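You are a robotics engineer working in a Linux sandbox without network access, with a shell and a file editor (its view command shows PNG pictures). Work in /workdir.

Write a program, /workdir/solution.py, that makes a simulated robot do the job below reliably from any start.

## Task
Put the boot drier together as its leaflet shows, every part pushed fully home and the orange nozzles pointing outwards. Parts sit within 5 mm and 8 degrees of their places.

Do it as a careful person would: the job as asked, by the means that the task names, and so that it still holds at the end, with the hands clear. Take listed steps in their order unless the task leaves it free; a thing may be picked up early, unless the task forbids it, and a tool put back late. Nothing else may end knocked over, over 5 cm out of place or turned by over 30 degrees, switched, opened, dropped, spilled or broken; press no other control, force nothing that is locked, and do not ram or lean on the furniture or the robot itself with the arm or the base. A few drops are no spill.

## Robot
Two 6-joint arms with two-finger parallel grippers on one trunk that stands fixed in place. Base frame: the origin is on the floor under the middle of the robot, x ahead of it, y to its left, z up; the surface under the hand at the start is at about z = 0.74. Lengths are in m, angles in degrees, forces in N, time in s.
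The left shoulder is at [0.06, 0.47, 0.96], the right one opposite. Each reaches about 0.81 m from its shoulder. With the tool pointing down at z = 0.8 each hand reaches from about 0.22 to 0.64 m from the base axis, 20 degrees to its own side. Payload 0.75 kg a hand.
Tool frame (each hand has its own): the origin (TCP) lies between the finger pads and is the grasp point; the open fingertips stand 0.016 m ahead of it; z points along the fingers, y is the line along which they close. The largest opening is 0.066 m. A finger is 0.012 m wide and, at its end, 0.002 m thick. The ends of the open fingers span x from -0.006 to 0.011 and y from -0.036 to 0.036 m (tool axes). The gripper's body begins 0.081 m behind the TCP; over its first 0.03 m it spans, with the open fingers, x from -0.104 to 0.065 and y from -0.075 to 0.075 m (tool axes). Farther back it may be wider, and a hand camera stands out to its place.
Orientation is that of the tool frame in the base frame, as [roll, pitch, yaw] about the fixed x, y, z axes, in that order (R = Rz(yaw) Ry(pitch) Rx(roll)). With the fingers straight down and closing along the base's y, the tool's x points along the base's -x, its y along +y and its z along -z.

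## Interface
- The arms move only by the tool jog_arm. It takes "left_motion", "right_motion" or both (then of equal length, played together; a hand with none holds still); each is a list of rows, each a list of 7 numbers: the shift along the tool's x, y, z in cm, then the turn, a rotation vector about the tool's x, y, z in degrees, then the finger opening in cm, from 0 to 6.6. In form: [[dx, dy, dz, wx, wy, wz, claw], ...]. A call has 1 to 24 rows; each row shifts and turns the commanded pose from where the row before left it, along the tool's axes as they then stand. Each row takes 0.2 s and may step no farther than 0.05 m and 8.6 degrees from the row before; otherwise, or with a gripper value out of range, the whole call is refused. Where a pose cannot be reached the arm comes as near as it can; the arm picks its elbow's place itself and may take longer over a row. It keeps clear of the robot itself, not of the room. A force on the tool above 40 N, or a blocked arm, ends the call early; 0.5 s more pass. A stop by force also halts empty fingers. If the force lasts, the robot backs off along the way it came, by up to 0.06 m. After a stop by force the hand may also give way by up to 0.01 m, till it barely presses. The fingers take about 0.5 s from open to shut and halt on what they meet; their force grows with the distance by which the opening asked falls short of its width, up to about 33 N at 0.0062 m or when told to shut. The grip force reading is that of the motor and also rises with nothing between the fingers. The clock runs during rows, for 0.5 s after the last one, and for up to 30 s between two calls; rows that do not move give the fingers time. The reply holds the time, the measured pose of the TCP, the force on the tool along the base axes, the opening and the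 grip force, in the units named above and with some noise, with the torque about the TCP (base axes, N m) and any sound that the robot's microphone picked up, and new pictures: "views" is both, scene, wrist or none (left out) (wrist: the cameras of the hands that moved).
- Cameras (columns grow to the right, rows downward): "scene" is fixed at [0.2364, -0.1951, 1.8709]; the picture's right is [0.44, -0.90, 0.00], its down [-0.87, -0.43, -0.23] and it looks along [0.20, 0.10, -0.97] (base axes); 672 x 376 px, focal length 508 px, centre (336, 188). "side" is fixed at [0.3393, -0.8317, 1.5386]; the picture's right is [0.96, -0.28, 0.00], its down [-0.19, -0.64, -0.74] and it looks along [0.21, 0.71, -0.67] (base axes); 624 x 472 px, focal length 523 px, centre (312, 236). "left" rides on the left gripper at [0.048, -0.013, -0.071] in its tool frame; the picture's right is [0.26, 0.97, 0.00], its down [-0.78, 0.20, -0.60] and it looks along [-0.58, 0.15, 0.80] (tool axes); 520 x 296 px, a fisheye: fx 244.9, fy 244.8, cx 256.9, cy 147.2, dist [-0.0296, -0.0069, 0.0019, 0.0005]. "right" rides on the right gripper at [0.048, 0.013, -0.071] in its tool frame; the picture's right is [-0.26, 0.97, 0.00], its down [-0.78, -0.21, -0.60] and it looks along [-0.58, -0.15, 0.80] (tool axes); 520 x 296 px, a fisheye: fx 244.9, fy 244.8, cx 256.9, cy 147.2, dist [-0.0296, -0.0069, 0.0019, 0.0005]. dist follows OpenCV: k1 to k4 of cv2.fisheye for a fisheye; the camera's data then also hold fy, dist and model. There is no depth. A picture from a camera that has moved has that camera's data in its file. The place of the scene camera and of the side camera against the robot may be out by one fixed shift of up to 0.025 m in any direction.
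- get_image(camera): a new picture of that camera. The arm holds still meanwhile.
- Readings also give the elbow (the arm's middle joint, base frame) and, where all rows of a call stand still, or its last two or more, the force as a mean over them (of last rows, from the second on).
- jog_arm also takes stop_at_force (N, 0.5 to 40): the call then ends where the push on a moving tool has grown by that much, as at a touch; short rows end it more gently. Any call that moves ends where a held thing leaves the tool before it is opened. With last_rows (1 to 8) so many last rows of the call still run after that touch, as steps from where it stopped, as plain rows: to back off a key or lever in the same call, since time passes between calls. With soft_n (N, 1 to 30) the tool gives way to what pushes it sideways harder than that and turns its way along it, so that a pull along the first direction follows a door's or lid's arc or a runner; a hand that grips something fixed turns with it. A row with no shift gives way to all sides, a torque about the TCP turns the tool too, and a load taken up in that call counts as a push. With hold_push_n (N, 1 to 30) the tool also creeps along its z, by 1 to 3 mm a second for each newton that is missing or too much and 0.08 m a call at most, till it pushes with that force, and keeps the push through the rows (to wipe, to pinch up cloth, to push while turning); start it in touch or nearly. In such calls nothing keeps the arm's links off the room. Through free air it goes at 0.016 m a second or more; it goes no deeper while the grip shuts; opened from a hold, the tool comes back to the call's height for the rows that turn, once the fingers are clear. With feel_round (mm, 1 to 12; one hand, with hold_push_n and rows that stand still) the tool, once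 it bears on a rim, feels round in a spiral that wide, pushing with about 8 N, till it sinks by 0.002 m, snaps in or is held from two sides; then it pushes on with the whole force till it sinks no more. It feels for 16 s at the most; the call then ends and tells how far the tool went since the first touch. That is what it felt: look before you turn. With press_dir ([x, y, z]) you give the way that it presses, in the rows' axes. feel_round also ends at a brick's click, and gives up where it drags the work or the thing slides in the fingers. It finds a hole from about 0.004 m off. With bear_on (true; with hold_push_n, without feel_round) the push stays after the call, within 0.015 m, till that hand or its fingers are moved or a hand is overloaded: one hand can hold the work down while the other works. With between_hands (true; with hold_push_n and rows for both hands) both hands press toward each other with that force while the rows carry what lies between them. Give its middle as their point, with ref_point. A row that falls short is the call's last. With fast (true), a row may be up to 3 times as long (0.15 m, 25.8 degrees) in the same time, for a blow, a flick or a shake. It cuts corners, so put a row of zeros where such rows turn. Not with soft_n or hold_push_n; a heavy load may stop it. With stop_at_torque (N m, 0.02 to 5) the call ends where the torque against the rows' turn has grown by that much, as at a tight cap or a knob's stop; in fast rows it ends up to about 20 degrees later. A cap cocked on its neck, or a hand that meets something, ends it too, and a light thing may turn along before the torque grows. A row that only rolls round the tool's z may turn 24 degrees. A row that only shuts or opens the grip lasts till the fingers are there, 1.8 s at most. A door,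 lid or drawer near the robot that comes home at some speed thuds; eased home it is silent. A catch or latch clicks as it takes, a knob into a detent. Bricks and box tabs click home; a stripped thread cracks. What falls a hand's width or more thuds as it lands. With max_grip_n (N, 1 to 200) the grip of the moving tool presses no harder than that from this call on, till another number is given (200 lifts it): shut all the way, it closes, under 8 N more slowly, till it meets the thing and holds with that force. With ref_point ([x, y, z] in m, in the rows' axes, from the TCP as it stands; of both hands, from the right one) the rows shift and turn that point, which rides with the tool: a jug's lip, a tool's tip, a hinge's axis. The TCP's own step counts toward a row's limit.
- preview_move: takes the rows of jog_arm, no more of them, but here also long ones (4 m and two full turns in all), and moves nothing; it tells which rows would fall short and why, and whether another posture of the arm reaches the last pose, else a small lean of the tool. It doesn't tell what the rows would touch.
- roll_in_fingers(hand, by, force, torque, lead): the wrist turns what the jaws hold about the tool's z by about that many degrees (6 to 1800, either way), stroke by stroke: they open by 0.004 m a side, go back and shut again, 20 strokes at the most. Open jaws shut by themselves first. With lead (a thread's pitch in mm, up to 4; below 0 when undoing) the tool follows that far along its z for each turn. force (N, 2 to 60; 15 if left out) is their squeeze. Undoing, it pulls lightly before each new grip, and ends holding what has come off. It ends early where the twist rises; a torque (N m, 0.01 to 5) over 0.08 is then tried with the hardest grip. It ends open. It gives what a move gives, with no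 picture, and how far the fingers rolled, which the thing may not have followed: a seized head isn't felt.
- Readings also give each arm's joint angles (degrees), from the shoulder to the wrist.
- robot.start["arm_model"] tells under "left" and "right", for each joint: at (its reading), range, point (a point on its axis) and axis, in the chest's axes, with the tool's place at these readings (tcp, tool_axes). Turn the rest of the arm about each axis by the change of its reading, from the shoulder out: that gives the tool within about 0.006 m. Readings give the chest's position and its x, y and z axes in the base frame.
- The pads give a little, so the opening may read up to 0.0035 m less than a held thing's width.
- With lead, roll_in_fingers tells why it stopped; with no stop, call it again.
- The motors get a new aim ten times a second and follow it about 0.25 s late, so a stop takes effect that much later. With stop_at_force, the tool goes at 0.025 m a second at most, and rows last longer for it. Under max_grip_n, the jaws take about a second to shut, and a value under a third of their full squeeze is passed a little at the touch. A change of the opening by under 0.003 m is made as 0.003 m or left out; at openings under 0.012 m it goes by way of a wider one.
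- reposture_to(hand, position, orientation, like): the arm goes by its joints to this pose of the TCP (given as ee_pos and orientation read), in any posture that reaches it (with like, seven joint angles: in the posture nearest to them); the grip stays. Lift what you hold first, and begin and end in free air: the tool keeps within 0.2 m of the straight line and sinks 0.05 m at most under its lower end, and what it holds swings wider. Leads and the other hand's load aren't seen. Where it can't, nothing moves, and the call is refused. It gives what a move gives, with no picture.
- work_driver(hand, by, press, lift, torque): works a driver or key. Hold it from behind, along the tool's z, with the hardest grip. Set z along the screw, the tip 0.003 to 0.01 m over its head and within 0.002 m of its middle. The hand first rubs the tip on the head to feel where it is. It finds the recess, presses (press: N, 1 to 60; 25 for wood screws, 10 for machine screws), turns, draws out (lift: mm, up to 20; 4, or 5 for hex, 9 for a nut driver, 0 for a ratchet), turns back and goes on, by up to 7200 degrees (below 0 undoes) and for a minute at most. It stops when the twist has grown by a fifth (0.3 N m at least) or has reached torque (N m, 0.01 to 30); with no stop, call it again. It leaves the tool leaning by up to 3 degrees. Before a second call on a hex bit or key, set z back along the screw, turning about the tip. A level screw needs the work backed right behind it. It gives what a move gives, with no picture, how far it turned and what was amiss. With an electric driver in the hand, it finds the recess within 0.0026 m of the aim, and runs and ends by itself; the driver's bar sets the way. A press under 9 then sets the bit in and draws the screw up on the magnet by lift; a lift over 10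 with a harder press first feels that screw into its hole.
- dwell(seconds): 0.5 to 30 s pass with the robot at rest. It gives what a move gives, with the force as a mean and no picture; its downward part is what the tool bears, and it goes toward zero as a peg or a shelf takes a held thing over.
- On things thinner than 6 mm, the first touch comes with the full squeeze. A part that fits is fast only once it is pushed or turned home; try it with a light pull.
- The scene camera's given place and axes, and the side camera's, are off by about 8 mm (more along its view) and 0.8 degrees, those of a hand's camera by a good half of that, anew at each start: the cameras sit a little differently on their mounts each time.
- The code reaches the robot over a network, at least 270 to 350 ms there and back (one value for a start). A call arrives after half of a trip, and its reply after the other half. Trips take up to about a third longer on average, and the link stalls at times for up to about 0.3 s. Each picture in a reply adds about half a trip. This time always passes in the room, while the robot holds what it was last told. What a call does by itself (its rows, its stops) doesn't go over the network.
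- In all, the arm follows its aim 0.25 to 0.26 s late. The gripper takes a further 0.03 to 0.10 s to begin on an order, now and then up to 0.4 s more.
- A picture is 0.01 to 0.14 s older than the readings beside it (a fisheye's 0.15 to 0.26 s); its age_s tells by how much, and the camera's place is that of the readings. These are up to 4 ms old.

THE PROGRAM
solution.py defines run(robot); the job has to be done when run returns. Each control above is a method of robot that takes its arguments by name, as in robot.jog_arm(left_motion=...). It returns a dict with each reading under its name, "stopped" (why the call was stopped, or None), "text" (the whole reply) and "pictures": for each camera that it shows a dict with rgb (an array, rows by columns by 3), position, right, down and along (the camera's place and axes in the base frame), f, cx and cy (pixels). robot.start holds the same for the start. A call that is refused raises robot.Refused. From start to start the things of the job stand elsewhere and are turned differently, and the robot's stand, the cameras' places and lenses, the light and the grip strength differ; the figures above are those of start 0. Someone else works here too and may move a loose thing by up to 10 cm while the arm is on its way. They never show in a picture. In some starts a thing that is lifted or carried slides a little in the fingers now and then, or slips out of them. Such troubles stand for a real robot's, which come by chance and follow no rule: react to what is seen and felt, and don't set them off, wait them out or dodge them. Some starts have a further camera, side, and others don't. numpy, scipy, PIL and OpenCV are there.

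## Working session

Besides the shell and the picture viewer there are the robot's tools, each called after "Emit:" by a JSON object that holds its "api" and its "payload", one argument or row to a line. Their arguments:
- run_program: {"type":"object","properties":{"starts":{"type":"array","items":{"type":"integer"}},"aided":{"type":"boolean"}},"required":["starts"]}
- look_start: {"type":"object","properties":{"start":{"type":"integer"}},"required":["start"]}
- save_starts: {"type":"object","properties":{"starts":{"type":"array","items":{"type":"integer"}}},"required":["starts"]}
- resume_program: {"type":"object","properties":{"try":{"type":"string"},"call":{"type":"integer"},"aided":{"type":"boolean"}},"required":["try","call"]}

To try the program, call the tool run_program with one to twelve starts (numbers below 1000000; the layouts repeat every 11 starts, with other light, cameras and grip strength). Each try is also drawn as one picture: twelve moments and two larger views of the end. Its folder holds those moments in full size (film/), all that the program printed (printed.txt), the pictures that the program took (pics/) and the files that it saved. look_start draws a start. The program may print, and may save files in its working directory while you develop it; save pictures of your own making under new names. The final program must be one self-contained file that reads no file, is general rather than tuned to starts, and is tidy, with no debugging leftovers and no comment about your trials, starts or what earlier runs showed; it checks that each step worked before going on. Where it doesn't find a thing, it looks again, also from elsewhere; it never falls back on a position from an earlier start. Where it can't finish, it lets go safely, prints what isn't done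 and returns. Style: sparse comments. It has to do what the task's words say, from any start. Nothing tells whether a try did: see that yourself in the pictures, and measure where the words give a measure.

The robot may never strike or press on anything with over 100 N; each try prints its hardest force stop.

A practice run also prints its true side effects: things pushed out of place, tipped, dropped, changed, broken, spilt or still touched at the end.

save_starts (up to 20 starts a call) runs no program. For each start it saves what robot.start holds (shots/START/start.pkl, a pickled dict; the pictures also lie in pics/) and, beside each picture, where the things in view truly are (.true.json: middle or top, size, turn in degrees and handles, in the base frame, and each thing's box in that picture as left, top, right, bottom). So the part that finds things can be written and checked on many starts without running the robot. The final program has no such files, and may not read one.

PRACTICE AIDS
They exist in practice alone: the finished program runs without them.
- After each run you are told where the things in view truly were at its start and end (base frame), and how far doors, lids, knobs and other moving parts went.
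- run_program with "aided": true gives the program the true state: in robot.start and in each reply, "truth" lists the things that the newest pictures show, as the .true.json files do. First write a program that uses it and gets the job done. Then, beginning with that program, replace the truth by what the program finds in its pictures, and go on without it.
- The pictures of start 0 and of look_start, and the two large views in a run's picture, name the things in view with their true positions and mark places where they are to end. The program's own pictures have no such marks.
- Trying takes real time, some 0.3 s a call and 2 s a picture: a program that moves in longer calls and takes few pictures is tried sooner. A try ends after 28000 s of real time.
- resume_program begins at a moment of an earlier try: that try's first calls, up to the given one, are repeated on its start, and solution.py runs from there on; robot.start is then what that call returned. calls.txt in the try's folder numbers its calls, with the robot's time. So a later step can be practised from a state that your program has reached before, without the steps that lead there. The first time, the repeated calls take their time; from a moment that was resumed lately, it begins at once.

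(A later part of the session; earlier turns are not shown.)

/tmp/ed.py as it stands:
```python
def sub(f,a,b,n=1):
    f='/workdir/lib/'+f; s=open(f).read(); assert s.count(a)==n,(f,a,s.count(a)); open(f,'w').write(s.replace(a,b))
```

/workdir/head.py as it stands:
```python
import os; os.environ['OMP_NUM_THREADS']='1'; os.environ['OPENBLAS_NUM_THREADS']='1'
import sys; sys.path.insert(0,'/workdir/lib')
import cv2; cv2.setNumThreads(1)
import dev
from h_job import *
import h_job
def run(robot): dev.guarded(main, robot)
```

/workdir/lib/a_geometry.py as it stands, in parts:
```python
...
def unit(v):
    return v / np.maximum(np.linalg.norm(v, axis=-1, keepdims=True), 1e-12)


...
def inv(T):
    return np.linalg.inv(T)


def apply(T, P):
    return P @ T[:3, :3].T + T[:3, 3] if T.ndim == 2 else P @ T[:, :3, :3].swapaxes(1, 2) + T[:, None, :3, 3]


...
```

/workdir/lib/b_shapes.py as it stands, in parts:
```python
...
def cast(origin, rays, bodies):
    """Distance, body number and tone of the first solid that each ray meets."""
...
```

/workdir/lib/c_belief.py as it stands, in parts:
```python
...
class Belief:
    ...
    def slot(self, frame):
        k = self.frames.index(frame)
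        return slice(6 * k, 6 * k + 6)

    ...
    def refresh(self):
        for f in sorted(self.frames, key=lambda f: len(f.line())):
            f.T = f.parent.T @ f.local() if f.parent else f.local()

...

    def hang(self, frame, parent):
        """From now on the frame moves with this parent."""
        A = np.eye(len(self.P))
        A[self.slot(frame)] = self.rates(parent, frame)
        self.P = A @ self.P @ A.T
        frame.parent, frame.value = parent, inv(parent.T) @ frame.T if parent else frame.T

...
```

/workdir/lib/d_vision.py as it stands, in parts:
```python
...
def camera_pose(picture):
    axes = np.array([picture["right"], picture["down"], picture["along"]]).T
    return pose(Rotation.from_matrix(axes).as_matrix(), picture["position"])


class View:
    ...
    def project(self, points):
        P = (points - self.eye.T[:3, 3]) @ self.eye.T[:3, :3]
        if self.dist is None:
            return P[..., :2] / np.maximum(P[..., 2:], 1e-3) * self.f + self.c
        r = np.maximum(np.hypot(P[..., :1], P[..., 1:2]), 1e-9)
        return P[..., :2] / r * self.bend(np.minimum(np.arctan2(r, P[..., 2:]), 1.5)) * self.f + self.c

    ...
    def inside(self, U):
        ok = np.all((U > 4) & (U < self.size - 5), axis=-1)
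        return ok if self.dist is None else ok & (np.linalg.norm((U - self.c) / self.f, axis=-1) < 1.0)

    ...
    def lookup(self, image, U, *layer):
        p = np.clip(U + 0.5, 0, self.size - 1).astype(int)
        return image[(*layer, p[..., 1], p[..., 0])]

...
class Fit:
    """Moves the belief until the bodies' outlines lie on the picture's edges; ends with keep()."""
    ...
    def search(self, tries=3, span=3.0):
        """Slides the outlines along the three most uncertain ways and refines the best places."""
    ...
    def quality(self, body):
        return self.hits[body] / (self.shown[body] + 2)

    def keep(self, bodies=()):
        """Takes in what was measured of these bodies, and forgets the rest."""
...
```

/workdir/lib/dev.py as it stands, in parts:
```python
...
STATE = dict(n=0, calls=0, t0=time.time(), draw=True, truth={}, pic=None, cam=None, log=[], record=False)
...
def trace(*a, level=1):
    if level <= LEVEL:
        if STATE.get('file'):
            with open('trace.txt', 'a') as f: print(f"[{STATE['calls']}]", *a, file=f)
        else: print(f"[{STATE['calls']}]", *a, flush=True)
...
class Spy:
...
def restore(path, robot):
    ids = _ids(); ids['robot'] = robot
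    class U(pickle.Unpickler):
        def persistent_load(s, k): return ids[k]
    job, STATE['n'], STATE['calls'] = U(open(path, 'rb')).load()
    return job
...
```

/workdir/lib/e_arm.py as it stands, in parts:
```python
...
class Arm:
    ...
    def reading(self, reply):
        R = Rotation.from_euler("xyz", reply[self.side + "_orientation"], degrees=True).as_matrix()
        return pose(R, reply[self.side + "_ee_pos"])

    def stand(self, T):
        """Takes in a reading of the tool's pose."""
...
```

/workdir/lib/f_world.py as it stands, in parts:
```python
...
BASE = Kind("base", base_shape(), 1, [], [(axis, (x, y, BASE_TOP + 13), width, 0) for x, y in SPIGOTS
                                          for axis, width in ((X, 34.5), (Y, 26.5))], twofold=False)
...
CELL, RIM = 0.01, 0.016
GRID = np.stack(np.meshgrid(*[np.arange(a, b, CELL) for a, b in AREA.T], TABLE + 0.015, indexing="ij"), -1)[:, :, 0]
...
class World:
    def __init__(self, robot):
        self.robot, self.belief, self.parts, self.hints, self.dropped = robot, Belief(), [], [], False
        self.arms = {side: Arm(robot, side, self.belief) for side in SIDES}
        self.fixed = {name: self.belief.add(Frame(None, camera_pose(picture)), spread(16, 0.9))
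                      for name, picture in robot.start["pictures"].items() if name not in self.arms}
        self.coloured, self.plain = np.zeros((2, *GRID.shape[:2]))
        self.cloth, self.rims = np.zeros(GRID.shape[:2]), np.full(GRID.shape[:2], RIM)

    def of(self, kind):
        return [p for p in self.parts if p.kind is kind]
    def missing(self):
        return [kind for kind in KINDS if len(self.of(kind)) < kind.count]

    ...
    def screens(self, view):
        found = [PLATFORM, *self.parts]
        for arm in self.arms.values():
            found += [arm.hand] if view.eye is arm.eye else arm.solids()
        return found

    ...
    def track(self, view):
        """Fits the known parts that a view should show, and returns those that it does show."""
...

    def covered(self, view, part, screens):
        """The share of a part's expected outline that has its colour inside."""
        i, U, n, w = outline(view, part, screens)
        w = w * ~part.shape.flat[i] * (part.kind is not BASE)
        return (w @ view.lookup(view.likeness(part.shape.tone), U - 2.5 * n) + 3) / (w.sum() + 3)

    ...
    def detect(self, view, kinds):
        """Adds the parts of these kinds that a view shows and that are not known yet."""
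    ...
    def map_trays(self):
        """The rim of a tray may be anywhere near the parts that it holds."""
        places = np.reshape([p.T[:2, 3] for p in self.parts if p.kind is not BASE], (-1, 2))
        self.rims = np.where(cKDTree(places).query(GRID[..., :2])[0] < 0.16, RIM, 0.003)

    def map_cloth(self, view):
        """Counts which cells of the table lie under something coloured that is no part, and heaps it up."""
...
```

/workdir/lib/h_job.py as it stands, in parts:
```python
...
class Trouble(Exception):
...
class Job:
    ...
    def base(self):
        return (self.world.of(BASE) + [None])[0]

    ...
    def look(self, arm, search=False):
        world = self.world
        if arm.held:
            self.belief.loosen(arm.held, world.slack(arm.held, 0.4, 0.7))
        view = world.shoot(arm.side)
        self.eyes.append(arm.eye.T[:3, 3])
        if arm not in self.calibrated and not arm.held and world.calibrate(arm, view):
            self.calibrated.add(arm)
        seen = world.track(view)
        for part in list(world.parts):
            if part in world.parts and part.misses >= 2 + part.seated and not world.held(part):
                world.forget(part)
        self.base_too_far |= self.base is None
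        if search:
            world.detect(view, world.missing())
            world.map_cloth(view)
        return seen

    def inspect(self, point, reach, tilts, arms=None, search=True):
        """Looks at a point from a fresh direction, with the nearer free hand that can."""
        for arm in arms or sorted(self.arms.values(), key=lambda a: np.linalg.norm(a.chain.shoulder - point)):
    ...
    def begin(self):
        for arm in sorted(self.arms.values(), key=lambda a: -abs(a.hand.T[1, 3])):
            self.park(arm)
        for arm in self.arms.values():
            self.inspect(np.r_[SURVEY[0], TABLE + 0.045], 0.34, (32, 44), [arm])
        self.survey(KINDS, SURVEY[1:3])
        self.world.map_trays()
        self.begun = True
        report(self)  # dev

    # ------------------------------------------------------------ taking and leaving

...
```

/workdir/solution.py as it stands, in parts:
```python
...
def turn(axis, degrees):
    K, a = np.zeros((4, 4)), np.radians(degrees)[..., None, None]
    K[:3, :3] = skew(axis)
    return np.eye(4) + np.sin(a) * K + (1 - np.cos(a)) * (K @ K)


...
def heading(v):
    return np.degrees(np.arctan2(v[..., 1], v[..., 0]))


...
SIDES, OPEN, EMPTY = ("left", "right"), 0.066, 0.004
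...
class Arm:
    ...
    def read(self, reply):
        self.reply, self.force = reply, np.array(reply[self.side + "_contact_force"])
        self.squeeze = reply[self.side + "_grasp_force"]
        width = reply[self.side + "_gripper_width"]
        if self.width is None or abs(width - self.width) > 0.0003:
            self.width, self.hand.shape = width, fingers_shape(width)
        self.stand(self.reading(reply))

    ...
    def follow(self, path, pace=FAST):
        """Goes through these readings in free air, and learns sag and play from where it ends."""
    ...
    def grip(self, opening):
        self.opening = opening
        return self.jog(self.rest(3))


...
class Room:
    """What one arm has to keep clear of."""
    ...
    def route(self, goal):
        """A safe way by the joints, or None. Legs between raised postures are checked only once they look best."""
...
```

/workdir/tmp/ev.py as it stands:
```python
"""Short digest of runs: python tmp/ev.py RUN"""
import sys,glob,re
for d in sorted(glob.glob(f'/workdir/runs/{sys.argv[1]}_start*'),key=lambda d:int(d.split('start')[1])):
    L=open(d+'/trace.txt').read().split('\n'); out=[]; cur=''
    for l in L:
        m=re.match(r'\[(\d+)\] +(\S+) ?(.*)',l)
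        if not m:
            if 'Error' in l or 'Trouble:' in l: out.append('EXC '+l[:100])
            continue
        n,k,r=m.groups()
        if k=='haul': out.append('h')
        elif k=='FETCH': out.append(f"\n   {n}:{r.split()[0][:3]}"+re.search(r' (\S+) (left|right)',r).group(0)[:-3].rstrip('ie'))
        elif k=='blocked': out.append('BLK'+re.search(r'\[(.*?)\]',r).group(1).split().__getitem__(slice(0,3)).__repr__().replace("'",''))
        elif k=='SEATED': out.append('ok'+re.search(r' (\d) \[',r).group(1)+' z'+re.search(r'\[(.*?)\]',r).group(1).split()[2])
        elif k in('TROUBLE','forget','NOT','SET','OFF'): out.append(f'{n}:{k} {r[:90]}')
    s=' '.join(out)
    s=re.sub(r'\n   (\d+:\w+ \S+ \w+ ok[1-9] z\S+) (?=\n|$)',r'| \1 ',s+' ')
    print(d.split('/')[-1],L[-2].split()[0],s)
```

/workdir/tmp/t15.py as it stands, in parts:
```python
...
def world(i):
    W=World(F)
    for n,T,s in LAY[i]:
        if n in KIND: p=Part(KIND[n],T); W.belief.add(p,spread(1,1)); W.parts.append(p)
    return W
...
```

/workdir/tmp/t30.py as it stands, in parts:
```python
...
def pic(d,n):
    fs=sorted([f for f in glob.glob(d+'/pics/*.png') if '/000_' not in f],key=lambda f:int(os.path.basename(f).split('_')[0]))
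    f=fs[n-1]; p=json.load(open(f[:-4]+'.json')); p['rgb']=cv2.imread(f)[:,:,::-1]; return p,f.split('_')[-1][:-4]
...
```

View /workdir/tmp/m.png

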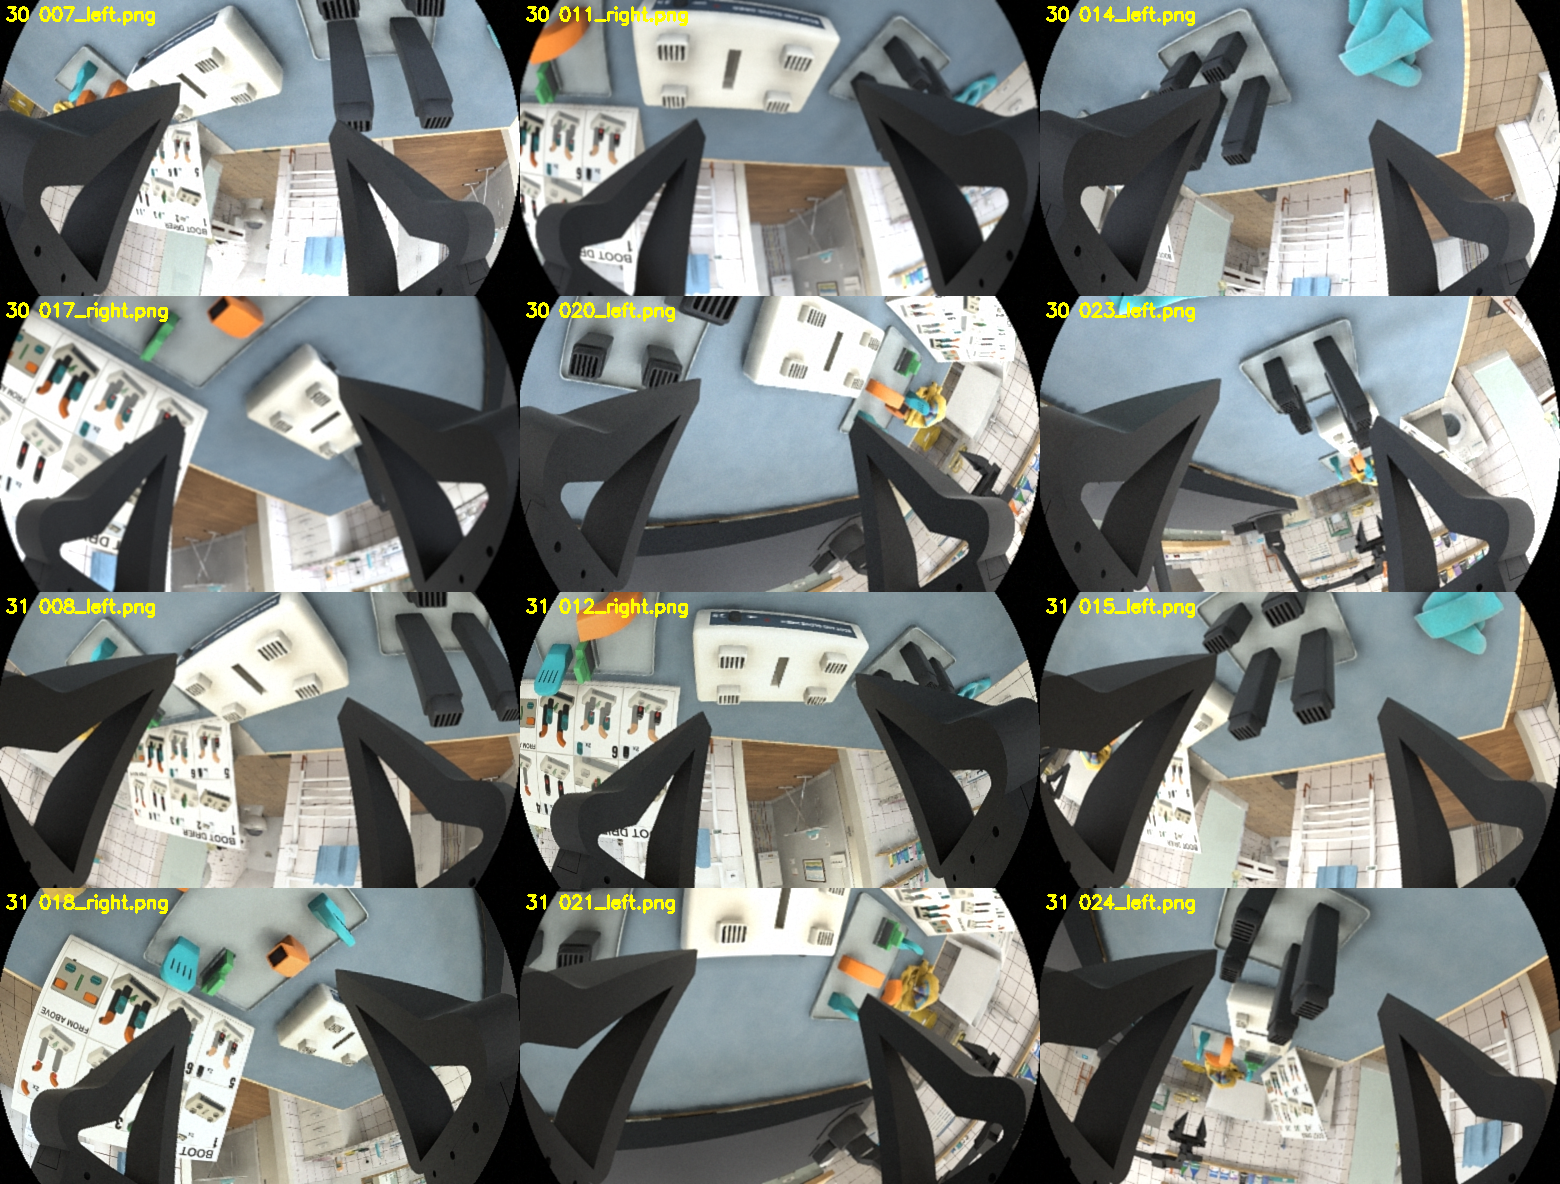

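```bash
cd /workdir; cat > tmp/t32.py <<'E'
import sys; sys.path[:0]=['/workdir/tmp']
from t30 import *
out={-1:[],1:[]}
for d in sorted(glob.glob('/workdir/runs/021_start*')):
    for ck in glob.glob(d+'/ck/*.pkl'):
        job=dev.restore(ck,None); p,side=pic(d,dev.STATE['n']); arm=job.arms[side]; base=job.base
        if base is None or np.linalg.norm(camera_pose(p)[:3,3]-(arm.reading(arm.reply)@arm.mount)[:3,3])>0.002: continue
        view=View(p,arm.eye); eye=view.eye.T[:3,3]; sc=job.world.screens(view)
        def bright(P):
            P=apply(base.T,P/1000); U=view.project(P); far=cast(eye,unit(P-eye),sc)[0]
            ok=view.inside(U)&(far>np.linalg.norm(P-eye,axis=1)-0.003)
            return view.lookup(view.rgb,U[ok]).mean(1)
        xs=np.linspace(-90,90,19)
        deck=bright(np.array([(x,y,55) for x in xs for y in (-64,64)]))
        for s in (-1,1):
            f=unit(apply(inv(base.T),eye)-np.array([0,s*0.075,0.027]))[1]*s
            b=bright(np.array([(x,s*75,z) for x in xs for z in (22,32)]))
            if f>0.1 and len(b)>8 and len(deck)>4: out[s].append((round(f,2),len(b),round(np.median(b)/np.median(deck),2)))
for s in out: print(s,sorted(out[s]))
E
python tmp/t32.py
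```

```text
-1 [(0.11, 26, 0.47), (0.12, 33, 0.5), (0.17, 23, 0.19), (0.25, 38, 0.48), (0.53, 9, 0.3)]
1 [(0.12, 38, 0.67), (0.13, 23, 0.71), (0.17, 23, 0.62), (0.2, 9, 0.62), (0.29, 28, 0.59), (0.31, 17, 0.57), (0.31, 31, 0.65), (0.35, 27, 0.6), (0.4, 24, 3.25), (0.54, 9, 0.55)]
```

```bash
cd /workdir; cat > tmp/t32.py <<'E'
import sys; sys.path[:0]=['/workdir/tmp']
from t30 import *
dev.STATE['draw']=False; dev.LEVEL=0
out={-1:[],1:[]}
for d in sorted(glob.glob('/workdir/runs/02[01]_start*')):
    cks=sorted(glob.glob(d+'/ck/*.pkl'),key=lambda f:int(f.split('/')[-1][:-4])); last=0
    for ck in cks[:14]:
        try: job=dev.restore(ck,None)
        except Exception as e: break
        n=dev.STATE['n']; base=job.base
        for m in (range(1,n+1) if last==0 else range(n-1,n+1)):
            if base is None: continue
            p,side=pic(d,m)
            if side not in job.arms: continue
            arm=job.arms[side]; arm.stand(camera_pose(p)@inv(arm.mount))
            view=View(p,arm.eye); sc=job.world.screens(view)
            fit=Fit(job.belief,view,[base],sc).search()
            if fit.quality(base)<0.6: fit.keep(); continue
            eye=view.eye.T[:3,3]
            for s in (-1,1):
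                P=apply(base.T,np.array([[(x,s*75,z) for z in (27,48)] for x in np.linspace(-90,90,37)]).reshape(-1,3)/1000)
                U=view.project(P); ok=(view.inside(U)&(cast(eye,unit(P-eye),sc)[0]>np.linalg.norm(P-eye,axis=1)-0.003)).reshape(-1,2).all(1)
                b=view.lookup(view.rgb,U).mean(1).reshape(-1,2); px=np.linalg.norm(U[::2]-U[1::2],axis=1)
                f=unit(apply(inv(base.T),eye)-np.array([0,s*0.075,0.027]))[1]*s
                if f>0.05 and ok.sum()>5: out[s].append((round(np.median(px[ok]),1),int(ok.sum()),round(np.median(b[ok,0]/b[ok,1]),2)))
            fit.keep()
        last=n
for s in out: print(s,[f'{a}:{b}:{c:.2f}' for a,b,c in sorted(out[s])].__repr__().replace("'",''))
E
python tmp/t32.py
```

```text
-1 [7.4:27:0.53, 9.0:18:0.52, 9.0:37:0.51, 9.0:37:0.54, 9.4:37:0.55, 9.9:12:0.35, 9.9:12:0.37, 9.9:37:0.51, 9.9:37:0.55, 9.9:37:0.57, 10.0:26:0.59, 10.1:31:0.46, 10.2:36:0.50, 10.2:37:0.52, 10.3:35:0.51, 10.3:37:0.63, 10.3:37:0.71, 10.5:37:0.56, 10.8:24:0.45, 11.8:15:0.82, 14.0:30:0.49]
1 [8.9:37:0.75, 12.3:7:0.89, 12.3:7:0.89, 12.3:7:0.93, 14.0:22:0.85, 19.5:23:0.87, 20.6:27:0.79, 29.2:22:0.85, 31.7:26:0.81]
```

```bash
cd /workdir; sed -i 's/b=view.lookup(view.rgb,U).mean(1).reshape(-1,2)/b=view.lookup(view.rgb,U)[:,0].reshape(-1,2)/; s/np.median(b\[ok,0\]\/b\[ok,1\])/np.percentile(b[ok,0]\/b[ok,1],25)/; s/for z in (27,48)/for z in (27,46)/' tmp/t32.py; python tmp/t32.py
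```

```text
-1 [6.6:27:0.46, 8.1:19:0.47, 8.1:37:0.32, 8.1:37:0.38, 8.5:37:0.27, 8.9:12:0.22, 8.9:12:0.23, 8.9:37:0.26, 8.9:37:0.26, 8.9:37:0.27, 9.0:26:0.43, 9.1:31:0.28, 9.2:35:0.32, 9.2:36:0.31, 9.2:37:0.32, 9.3:37:0.40, 9.3:37:0.42, 9.5:37:0.30, 9.7:24:0.37, 10.6:15:0.87, 12.4:31:0.36]
1 [8.0:37:0.72, 11.0:7:0.84, 11.0:7:0.84, 11.1:7:0.92, 12.6:22:0.82, 17.5:23:0.84, 18.5:27:0.81, 26.1:22:0.84, 28.3:26:0.80]
```

```bash
cd /workdir; python - <<'E'
import sys; sys.path[:0]=['/workdir/tmp']
from ed import sub
H='h_job.py'; W='f_world.py'
sub('c_belief.py','''    def hang(self, frame, parent):''','''    def turn_round(self, frame):
        signs = np.ones(len(self.P))
        signs[self.slot(frame)] = [-1, -1, 1] * 2
        self.P, frame.value = self.P * np.outer(signs, signs), frame.value @ turn(Z, 180)
        self.refresh()

    def hang(self, frame, parent):''')
sub(W,'''        self.cloth, self.rims = np.zeros(GRID.shape[:2]), np.full(GRID.shape[:2], RIM)
''','''        self.cloth, self.rims = np.zeros(GRID.shape[:2]), np.full(GRID.shape[:2], RIM)
        self.rearward = 0.5 * X  # where the base's back points; the longer, the surer
''')
sub(W,'''    def covered(self, view, part, screens):''','''    def face_base(self, view, base):
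        """Tells the base's front from its back by the dark panel, over all views so far."""
        eye, votes = view.eye.T[:3, 3], np.copysign(np.linalg.norm(self.rearward), self.rearward @ base.T[:3, 1])
        for side in (-1, 1):
            P = apply(base.T, np.array([(x, side * 75, z) for z in (27, 46) for x in range(-90, 91, 5)]) / 1000)
            U = view.project(P)
            clear = view.inside(U) & (cast(eye, unit(P - eye), self.screens(view))[0] > np.linalg.norm(P - eye, axis=1) - 0.003)
            clear = clear.reshape(2, -1).all(0) & (np.linalg.norm(np.subtract(*np.split(U, 2)), axis=1) > 5)
            panel, wall = view.lookup(view.rgb[..., 0] + 1, U).reshape(2, -1)[:, clear]
            if len(panel) > 8:
                votes += side * clear.mean() * np.clip((np.percentile(panel / wall, 25) - 0.6) / 0.15, -1, 1)
        self.rearward = base.T[:3, 1] * np.clip(votes, -5, 5)
        trace("facing", round(votes, 2), int(heading(base.T[:, 0])), level=1 + (2 < votes))  # dev
        if votes < 0:
            self.belief.turn_round(base)

    def covered(self, view, part, screens):''')
sub(H,'''            world.detect(view, world.missing())
            world.map_cloth(view)
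        return seen
''','''            world.detect(view, world.missing())
            world.map_cloth(view)
        if self.base and (self.base in seen or self.base is not known):
            world.face_base(view, self.base)
        return seen
''')
sub(H,'''        seen = world.track(view)
''','''        seen, known = world.track(view), self.base
''')
sub(H,'''        self.world.map_trays()
''','''        self.world.map_trays()
        for _ in range(3):
            if self.base and np.linalg.norm(self.world.rearward) < 1.2:
                self.inspect(apply(self.base.T, BASE.shape.middle), 0.3, (50, 60))
''')
s=open('tmp/ev.py').read()
s=s.replace("('TROUBLE','forget','NOT','SET','OFF')","('TROUBLE','forget','NOT','SET','OFF','DROP','CHECK')").replace("out.append(f'{n}:{k} {r[:90]}')","out.append(f'{n}:{k} {r[:90 if k!=\"CHECK\" else 400]}')\n        elif k=='refit' and 'JUMP' in r: out.append(f'{n}:J{r[:3]}')\n        elif k=='facing' and r.startswith('-'): out.append(f'{n}:FLIP')\n        elif k=='>>' and 'force' in r: out.append(f'{n}:FSTOP')")
open('tmp/ev.py','w').write(s)
E
cat > stress.txt <<'E'
import random
_rng = random.Random(int(os.getcwd().split('start')[-1].split('_')[0]) + 1)
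_go, _deliver = Job.go, Job.deliver
def go(self, arm, q, alone=True):
    part = arm.held
    if part and getattr(self, 'drop_at', None) is not None:
        share, self.drop_at = self.drop_at, None
        path = [arm.q, *Room(self.world, arm).route(q)]
        fine = np.vstack([np.linspace(a, b, 20)[1:] for a, b in zip(path, path[1:])])
        if share > 0.02: arm.follow(list(fine[:max(1, int(share * len(fine)))][::-1][::6][::-1]))
        dev.trace('DROP', part.kind.name, round(share, 2), part.T[:3, 3].round(3))
        arm.grip(min(OPEN, arm.width + 0.012)); arm.grip(0.0); self.patience += 1
        raise Trouble('test drop')
    _go(self, arm, q, alone)
def deliver(self, arm, step):
    done = self.__dict__.setdefault('tried', [])
    if self.steps.index(step) not in done:
        done.append(self.steps.index(step))
        if _rng.random() < 0.4: self.drop_at = _rng.choice([0, 0, _rng.random(), _rng.random(), 1])
    _deliver(self, arm, step)
Job.go, Job.deliver = go, deliver
main=h_job.run
E
cat head.py stress.txt > solution.py; python -c "import solution" && echo ok
```

```text
Traceback (most recent call last):
  File "<string>", line 1, in <module>
    import solution
  File "/workdir/solution.py", line 9, in <module>
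    _rng = random.Random(int(os.getcwd().split('start')[-1].split('_')[0]) + 1)
                         ~~~^^^^^^^^^^^^^^^^^^^^^^^^^^^^^^^^^^^^^^^^^^^^^^
ValueError: invalid literal for int() with base 10: '/workdir'
```

Emit:
{"api": "run_program", "payload": {
  "starts": [30,31,32,34]
}}

```text
start 30: the program ran to its end; ended at 1886 s after 820 calls; force stops 0; side effects: none; picture: runs/023_start30/film.png
truly, at the start (base frame, m): boot drier base middle [0.582, -0.062, 0.777], turned -84.0 degrees; long pipe middle [0.595, 0.264, 0.823], turned -94.0 degrees; short pipe middle [0.505, 0.271, 0.788], turned -94.0 degrees; boot nozzle middle [0.555, -0.304, 0.783], turned -90.0 degrees; glove paddle middle [0.47, -0.308, 0.788], turned -90.0 degrees; long pipe middle [0.588, 0.174, 0.823], turned -94.0 degrees; short pipe middle [0.498, 0.181, 0.788], turned -94.0 degrees; boot nozzle middle [0.534, -0.407, 0.783], turned 73.0 degrees; glove paddle middle [0.574, -0.52, 0.784], turned -129.0 degrees; charcoal filter middle [0.655, -0.36, 0.774], turned -90.0 degrees; nozzle tray middle [0.565, -0.36, 0.748], turned -90.0 degrees; pipe tray middle [0.546, 0.223, 0.746], turned -94.0 degrees; yellow t-shirt middle [0.583, -0.651, 0.772], its own corners (two of the hem, then the upper outer ends) [[0.504, -0.655, 0.741], [0.576, -0.647, 0.741], [0.632, -0.749, 0.741], [0.528, -0.574, 0.741]], the middle of its top edge [0.667, -0.673, 0.745], 21% lying open
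truly, at the end (base frame, m): boot drier base middle [0.302, -0.007, 0.777], turned -89.0 degrees; long pipe middle [0.347, -0.076, 0.876], turned -90.0 degrees; short pipe middle [0.196, 0.023, 0.784], turned -180.0 degrees; boot nozzle middle [0.345, 0.077, 0.976], turned 90.0 degrees; glove paddle middle [0.47, -0.308, 0.788], turned -90.0 degrees; long pipe middle [0.345, 0.064, 0.876], turned 90.0 degrees; short pipe middle [0.432, 0.184, 0.765], turned -87.0 degrees; boot nozzle middle [0.348, -0.091, 0.976], turned -90.0 degrees; glove paddle middle [0.574, -0.52, 0.784], turned -129.0 degrees; charcoal filter middle [0.307, -0.007, 0.79], turned -89.0 degrees; teal towel middle [0.555, 0.492, 0.761], its own corners [[0.572, 0.5, 0.743], [0.666, 0.531, 0.754], [0.521, 0.517, 0.777], [0.407, 0.55, 0.743]], 24% lying open; nozzle tray middle [0.565, -0.36, 0.748], turned -90.0 degrees; yellow t-shirt middle [0.583, -0.651, 0.772], its own corners (two of the hem, then the upper outer ends) [[0.504, -0.655, 0.741], [0.576, -0.647, 0.741], [0.632, -0.749, 0.741], [0.528, -0.574, 0.741]], the middle of its top edge [0.667, -0.673, 0.745], 21% lying open
test drop
the filter slipped out of the fingers
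test drop
test drop
the long pipe slipped out of the fingers
test drop
the nozzle slipped out of the fingers
test drop
the short pipe slipped out of the fingers
not found: short pipe
not found: short pipe
not found: short pipe
not found: short pipe
not done: short pipe, short pipe, paddle, paddle

start 31: the program ran to its end; ended at 1526 s after 742 calls; force stops 0; side effects: none; picture: runs/023_start31/film.png
truly, at the start (base frame, m): boot drier base middle [0.599, 0.036, 0.777], turned -76.0 degrees; long pipe middle [0.585, 0.362, 0.823], turned -90.0 degrees; short pipe middle [0.495, 0.361, 0.788], turned -90.0 degrees; boot nozzle middle [0.552, -0.21, 0.783], turned -87.0 degrees; glove paddle middle [0.468, -0.218, 0.788], turned -87.0 degrees; long pipe middle [0.585, 0.272, 0.823], turned -90.0 degrees; short pipe middle [0.495, 0.271, 0.788], turned -90.0 degrees; boot nozzle middle [0.523, -0.403, 0.764], turned -173.0 degrees; glove paddle middle [0.663, -0.321, 0.788], turned 89.0 degrees; charcoal filter middle [0.655, -0.261, 0.774], turned -87.0 degrees; yellow t-shirt middle [0.583, -0.551, 0.772], its own corners (two of the hem, then the upper outer ends) [[0.504, -0.555, 0.741], [0.576, -0.547, 0.741], [0.632, -0.649, 0.741], [0.528, -0.474, 0.741]], the middle of its top edge [0.667, -0.573, 0.745], 21% lying open; teal towel middle [0.555, 0.592, 0.761], its own corners [[0.572, 0.6, 0.743], [0.666, 0.631, 0.754], [0.521, 0.617, 0.777], [0.407, 0.65, 0.743]], 24% lying open
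truly, at the end (base frame, m): boot drier base middle [0.296, -0.007, 0.777], turned -90.0 degrees; long pipe middle [0.34, -0.077, 0.876], turned -90.0 degrees; short pipe middle [0.26, 0.063, 0.841], turned 90.0 degrees; boot nozzle middle [0.34, 0.076, 0.976], turned 90.0 degrees; glove paddle middle [0.261, 0.064, 0.911], turned -90.0 degrees; long pipe middle [0.34, 0.063, 0.876], turned -90.0 degrees; short pipe middle [0.259, -0.077, 0.841], turned -90.0 degrees; boot nozzle middle [0.34, -0.091, 0.976], turned -90.0 degrees; glove paddle middle [0.259, -0.077, 0.911], turned 90.0 degrees; charcoal filter middle [0.3, -0.007, 0.79], turned -90.0 degrees; yellow t-shirt middle [0.583, -0.551, 0.772], its own corners (two of the hem, then the upper outer ends) [[0.504, -0.555, 0.741], [0.576, -0.547, 0.741], [0.632, -0.649, 0.741], [0.528, -0.474, 0.741]], the middle of its top edge [0.667, -0.573, 0.745], 21% lying open; teal towel middle [0.555, 0.592, 0.761], its own corners [[0.572, 0.6, 0.743], [0.666, 0.631, 0.754], [0.521, 0.617, 0.777], [0.407, 0.65, 0.743]], 24% lying open
test drop
the filter slipped out of the fingers
test drop
the nozzle slipped out of the fingers
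the base is not where it was

start 32: the program ran to its end; ended at 1424 s after 663 calls; force stops 0; side effects: none; picture: runs/023_start32/film.png
truly, at the start (base frame, m): boot drier base middle [0.601, 0.133, 0.777], turned -94.0 degrees; long pipe middle [0.605, 0.479, 0.823], turned -99.0 degrees; short pipe middle [0.516, 0.493, 0.788], turned -99.0 degrees; boot nozzle middle [0.555, -0.104, 0.783], turned -90.0 degrees; glove paddle middle [0.47, -0.108, 0.788], turned -90.0 degrees; long pipe middle [0.591, 0.39, 0.823], turned -99.0 degrees; short pipe middle [0.502, 0.404, 0.788], turned -99.0 degrees; boot nozzle middle [0.537, -0.222, 0.783], turned -63.0 degrees; glove paddle middle [0.483, -0.328, 0.784], turned 51.0 degrees; charcoal filter middle [0.655, -0.16, 0.774], turned -90.0 degrees; nozzle tray middle [0.565, -0.16, 0.748], turned -90.0 degrees; pipe tray middle [0.553, 0.442, 0.746], turned -99.0 degrees
truly, at the end (base frame, m): boot drier base middle [0.278, -0.007, 0.777], turned -88.0 degrees; long pipe middle [0.32, 0.064, 0.876], turned 92.0 degrees; short pipe middle [0.24, 0.062, 0.841], turned 92.0 degrees; boot nozzle middle [0.325, -0.089, 0.976], turned -89.0 degrees; glove paddle middle [0.24, 0.062, 0.911], turned -88.0 degrees; long pipe middle [0.324, -0.075, 0.876], turned 91.0 degrees; short pipe middle [0.244, -0.078, 0.841], turned 92.0 degrees; boot nozzle middle [0.319, 0.078, 0.976], turned 92.0 degrees; glove paddle middle [0.244, -0.078, 0.911], turned 91.0 degrees; charcoal filter middle [0.282, -0.007, 0.79], turned -89.0 degrees; yellow t-shirt middle [0.583, -0.451, 0.772], its own corners (two of the hem, then the upper outer ends) [[0.504, -0.455, 0.741], [0.576, -0.447, 0.741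], [0.632, -0.549, 0.741], [0.528, -0.374, 0.741]], the middle of its top edge [0.667, -0.473, 0.745], 21% lying open; pipe tray middle [0.552, 0.442, 0.746], turned -99.0 degrees
test drop
the nozzle slipped out of the fingers
test drop
the nozzle slipped out of the fingers
test drop
the short pipe slipped out of the fingers
test drop
the paddle slipped out of the fingers

start 34: the program ran to its end; ended at 1909 s after 842 calls; force stops 0; side effects: none; picture: runs/023_start34/film.png
truly, at the start (base frame, m): boot drier base middle [0.588, 0.067, 0.777], turned -95.0 degrees; long pipe middle [0.595, 0.379, 0.823], turned -84.0 degrees; short pipe middle [0.506, 0.369, 0.788], turned -84.0 degrees; boot nozzle middle [0.521, -0.146, 0.783], turned -90.0 degrees; glove paddle middle [0.436, -0.149, 0.788], turned -90.0 degrees; long pipe middle [0.605, 0.289, 0.823], turned -84.0 degrees; short pipe middle [0.515, 0.28, 0.788], turned -84.0 degrees; boot nozzle middle [0.619, -0.272, 0.783], turned 22.0 degrees; glove paddle middle [0.466, -0.367, 0.784], turned 113.0 degrees; charcoal filter middle [0.621, -0.202, 0.774], turned -90.0 degrees; teal towel middle [0.555, 0.642, 0.761], its own corners [[0.572, 0.65, 0.743], [0.666, 0.681, 0.754], [0.521, 0.667, 0.777], [0.407, 0.7, 0.743]], 24% lying open; nozzle tray middle [0.531, -0.202, 0.748], turned -90.0 degrees
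truly, at the end (base frame, m): boot drier base middle [0.295, -0.023, 0.777], turned -92.0 degrees; long pipe middle [0.336, -0.094, 0.876], turned -92.0 degrees; short pipe middle [0.262, 0.049, 0.841], turned 88.0 degrees; boot nozzle middle [0.336, -0.108, 0.976], turned -92.0 degrees; glove paddle middle [0.201, 0.039, 0.766], turned 180.0 degrees; long pipe middle [0.341, 0.046, 0.876], turned -92.0 degrees; short pipe middle [0.256, -0.091, 0.841], turned -92.0 degrees; boot nozzle middle [0.341, 0.059, 0.976], turned 88.0 degrees; glove paddle middle [0.466, -0.367, 0.784], turned 113.0 degrees; charcoal filter middle [0.299, -0.023, 0.79], turned -92.0 degrees; yellow t-shirt middle [0.583, -0.501, 0.772], its own corners (two of the hem, then the upper outer ends) [[0.504, -0.505, 0.741], [0.576, -0.497, 0.741], [0.632, -0.599, 0.741], [0.528, -0.424, 0.741]], the middle of its top edge [0.667, -0.523, 0.745], 21% lying open; teal towel middle [0.555, 0.642, 0.761], its own corners [[0.572, 0.65, 0.743], [0.666, 0.681, 0.754], [0.521, 0.667, 0.777], [0.407, 0.7, 0.743]], 24% lying open; pipe tray middle [0.555, 0.329, 0.746], turned -84.0 degrees
test drop
the nozzle slipped out of the fingers
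test drop
the left arm did not get there: something is in its way
the right arm did not get there: stopped in row 9 (right hand): the held thing left the tool; the commanded pose is now the measured one
the paddle slipped out of the fingers
not found: paddle
not found: paddle
not found: paddle
not found: paddle
not done: paddle, paddle
```

```bash
cd /workdir; python tmp/ev.py 023 | cut -c1-700
```

```text
023_start30 [820] h h h h h h 
   145:fil 3.2 r 154:DROP filter 0 [ 0.639 -0.38   0.781] 156:TROUBLE test drop 157:forget filter [ 0.643 -0.379  0.787] 
   163:fil 3.2 r BLK[2., -1.9, 33.8] BLK[2.1, -1.5, 33.5] 217:Jfil BLK[0.7, -4.1, 25.9] ok1 z-1.6 
   244:lon 0.0 l 254:DROP long pipe 0 [0.59  0.248 0.779] 256:TROUBLE test drop 260:Jlon ok1 z-0.3 
   280:lon 0.0 l 289:DROP long pipe 0 [0.582 0.16  0.78 ] 291:TROUBLE test drop 292:forget long pipe [0.584 0.159 0.784] 296:forget short pipe [0.496 0.168 0.743] 298:Jlon 
   298:lon 0.0 l 306:Jlon 323:Jlon BLK[-0.3, 0.9, 15.4] BLK[0.6, 3., 16.6] ok1 z0.2 
   361:noz 0.1 r 370:DROP nozzle 0 [ 0.517 -0.434  0.788] 372:TROUBLE test drop 373:forget nozzle [ 0.516 -0.433  0.79 ] | 377:noz 0.6 r ok1 z0.7 
   424:noz 10.3 r 435:SET DOWN 10.0 [ 0.28  -0.431  0.74 ] 0.0 90.0 | 449:noz 0.0 r ok1 z-0.5 
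   504:sho 0.0 l 508:Jsho 513:DROP short pipe 0.94 [ 0.249 -0.064  0.863] 515:TROUBLE test drop 516:forget short pipe [ 0.249 -0.062  0.863] 527:Jsho 527:forget short pipe [ 0.256 -0.053  0.863] 570:forget short pipe [ 0.252 -0.073  0.856] 608:TROUBLE not found: short pipe 670:Jsho 677:TROUBLE not found: short pipe 749:TROUBLE not found: short pipe 818:TROUBLE not found: short pipe 
023_start31 [742] h h h h h 
   125:fil 8.6 r 136:DROP filter 0 [ 0.661 -0.268  0.779] 138:TROUBLE test drop 139:forget filter [ 0.663 -0.267  0.782] | 143:fil 8.3 r ok1 z-1.8 
   188:lon 0.0 l BLK[-3.1, -2.3, 18.2] ok1 z-0.1 
   244:lon 0.0 l BLK[-1.4, -1.4, 18.] BLK[-1.8, -2.1, 18.4] BLK[-3.7, -2.1, 18.4] BLK[-1.1, -2.9, 18.3] BLK[-1.1, -5.4, 17.8] BLK[-2.7, -0.9, 18.] ok1 z-0.2 
   381:noz 1.7 r 392:DROP nozzle 1 [0.36  0.048 0.987] 394:TROUBLE test drop 398:forget nozzle [0.353 0.056 1.004] 408:forget nozzle [ 0.486 -0.044  0.742] 
   410:noz 10.2 r 422:SET DOWN 10.0 [ 0.28  -0.431  0.74 ] 0.0 90.0 
   436:noz 0.0 r 449:TROUBLE the base is not where it was BLK[1.6, -1.3, 16.] BLK[0.4, -0.2, 16.1] ok1 z-0.8 | 504:noz 6.5 r ok1 z-0.7 
   534:sho 1.3 l BLK[-4.4, -0.4, 18.9] BLK[-4.8, -1.6, 19.3] BLK[-1.9, -2.1, 19.1] BLK[-2., -1.2, 18.6] ok1 z0.3 | 622:sho 0.0 l ok1 z0.4 | 655:pad 1.7 r ok1 z-0.2 
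   695:pad 3.0 r ok1 z-0.6 729:Jpad 731:CHECK fil0[0,0,-2,4,10,-3] lon0[0,-1,-1,1,-1,0] lon0[0,0,-1,1,1,1] noz2[-1,0,0,1,-4,-6] noz2[0,0,0,-3,1,7] sho0[0,0,0,0,-9,-4] sho0[0,0,0,-1,0,7] pad2[1,-1,-1,-17,-1,-18] pad2[0,0,0,-1,6,2] 
023_start32 [663] h h 56:forget base [0.585 0.147 0.74 ] h h h h h h | 165:fil 5.0 r ok1 z-1.9 
   198:lon 0.0 l 230:Jlon BLK[1.5, 1.4, 18.7] BLK[4.9, 1., 18.4] BLK[1.4, 1., 17.8] ok1 z0.3 | 284:lon 0.0 l ok1 z0.2 
   318:noz 2.6 r 330:DROP nozzle 1 [ 0.491 -0.173  0.865] 332:TROUBLE test drop 333:forget nozzle [ 0.492 -0.173  0.865] | 338:noz 0.2 r ok1 z-0.4 
   377:noz 1.1 r 390:DROP nozzle 1 [ 0.327 -0.074  0.997] 392:TROUBLE test drop 393:forget nozzle [ 0.327 -0.073  0.998] 
   401:noz 0.0 r 413:Jnoz ok1 z-0. 
   439:sho 1.4 l 448:Jsho 452:DROP short pipe 0.69 [0.202 0.055 0.943] 454:TROUBLE test drop 455:forget short pipe [0.203 0.054 0.943] | 463:sho 0.5 l ok1 z0.5 
   502:sho 23.2 l 511:SET DOWN 15.7 [0.259 0.294 0.761] 90.0 59.99999999999999 514:Jsho 
   524:sho 4.4 l BLK[4.7, 0.5, 17.7] ok1 z-0.9 | 563:pad 2.0 r ok1 z0.8 
   600:pad 2.7 r 612:DROP paddle 0 [ 0.492 -0.325  0.788] 614:TROUBLE test drop 615:forget paddle [ 0.492 -0.325  0.788] 
   619:pad 2.9 r ok1 z-0. 656:CHECK fil0[0,0,-2,-2,0,-9] lon0[0,0,-1,0,-1,-7] lon0[0,0,-1,0,-2,-2] noz2[0,0,-1,1,-4,-1] noz2[0,0,0,-3,-5,-8] sho0[0,0,0,-1,7,-2] sho1[0,0,-1,-4,1,-4] pad2[0,1,0,4,0,6] pad2[1,0,0,-2,4,-16] 
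023_start34 [840] h h h h h 115:forget base [0.323 0.06  0.74 ] 115:FLIP h | 135:fil 4.8 r ok1 z-1.9 
   171:lon 0.0 l 187:Jlon ok1 z-0.2 
   212:lon 0.0 l BLK[-1.6, -6.1, 18.1] BLK[-1.9, -1.2, 17.9] ok1 z-0.1 | 277:noz 0.5 r ok1 z-0.1 
   321:noz 0.2 r 334:DROP nozzle 1 [ 0.345 -0.095  0.994] 336:TROUBLE test drop 337:forget nozzle [ 0.345 -0.095  0.994] 
   350:noz 0.0 r 363:Jnoz ok1 z0.4 | 388:sho 1.8 l ok1 z-1.8 | 423:sho 0.0 l ok1 z-0.2 
   459:pad 1.9 r 472:DROP paddle 1 [0.283 0.041 0.922] 474:TROUBLE test drop 477:OFF [-2.297  4.18   4.052 -1.136 -8.47   0.912] q [  75.727   20.813   92.615  -23.132   62.87 477:TROUBLE the left arm did not get there: something is in its way 483:TROUBLE the right arm did not get there: stopped in row 9 (right hand): the held thing left the to 487:forget paddle [0.25  0.058 0.999] 580:TROUBLE not found: paddle 600:forget paddle [0.213 0.023 0.742] 672:TROUBLE not found: paddle 756:TROUBLE not found: paddle 840:TROUBLE not found: paddle 
```

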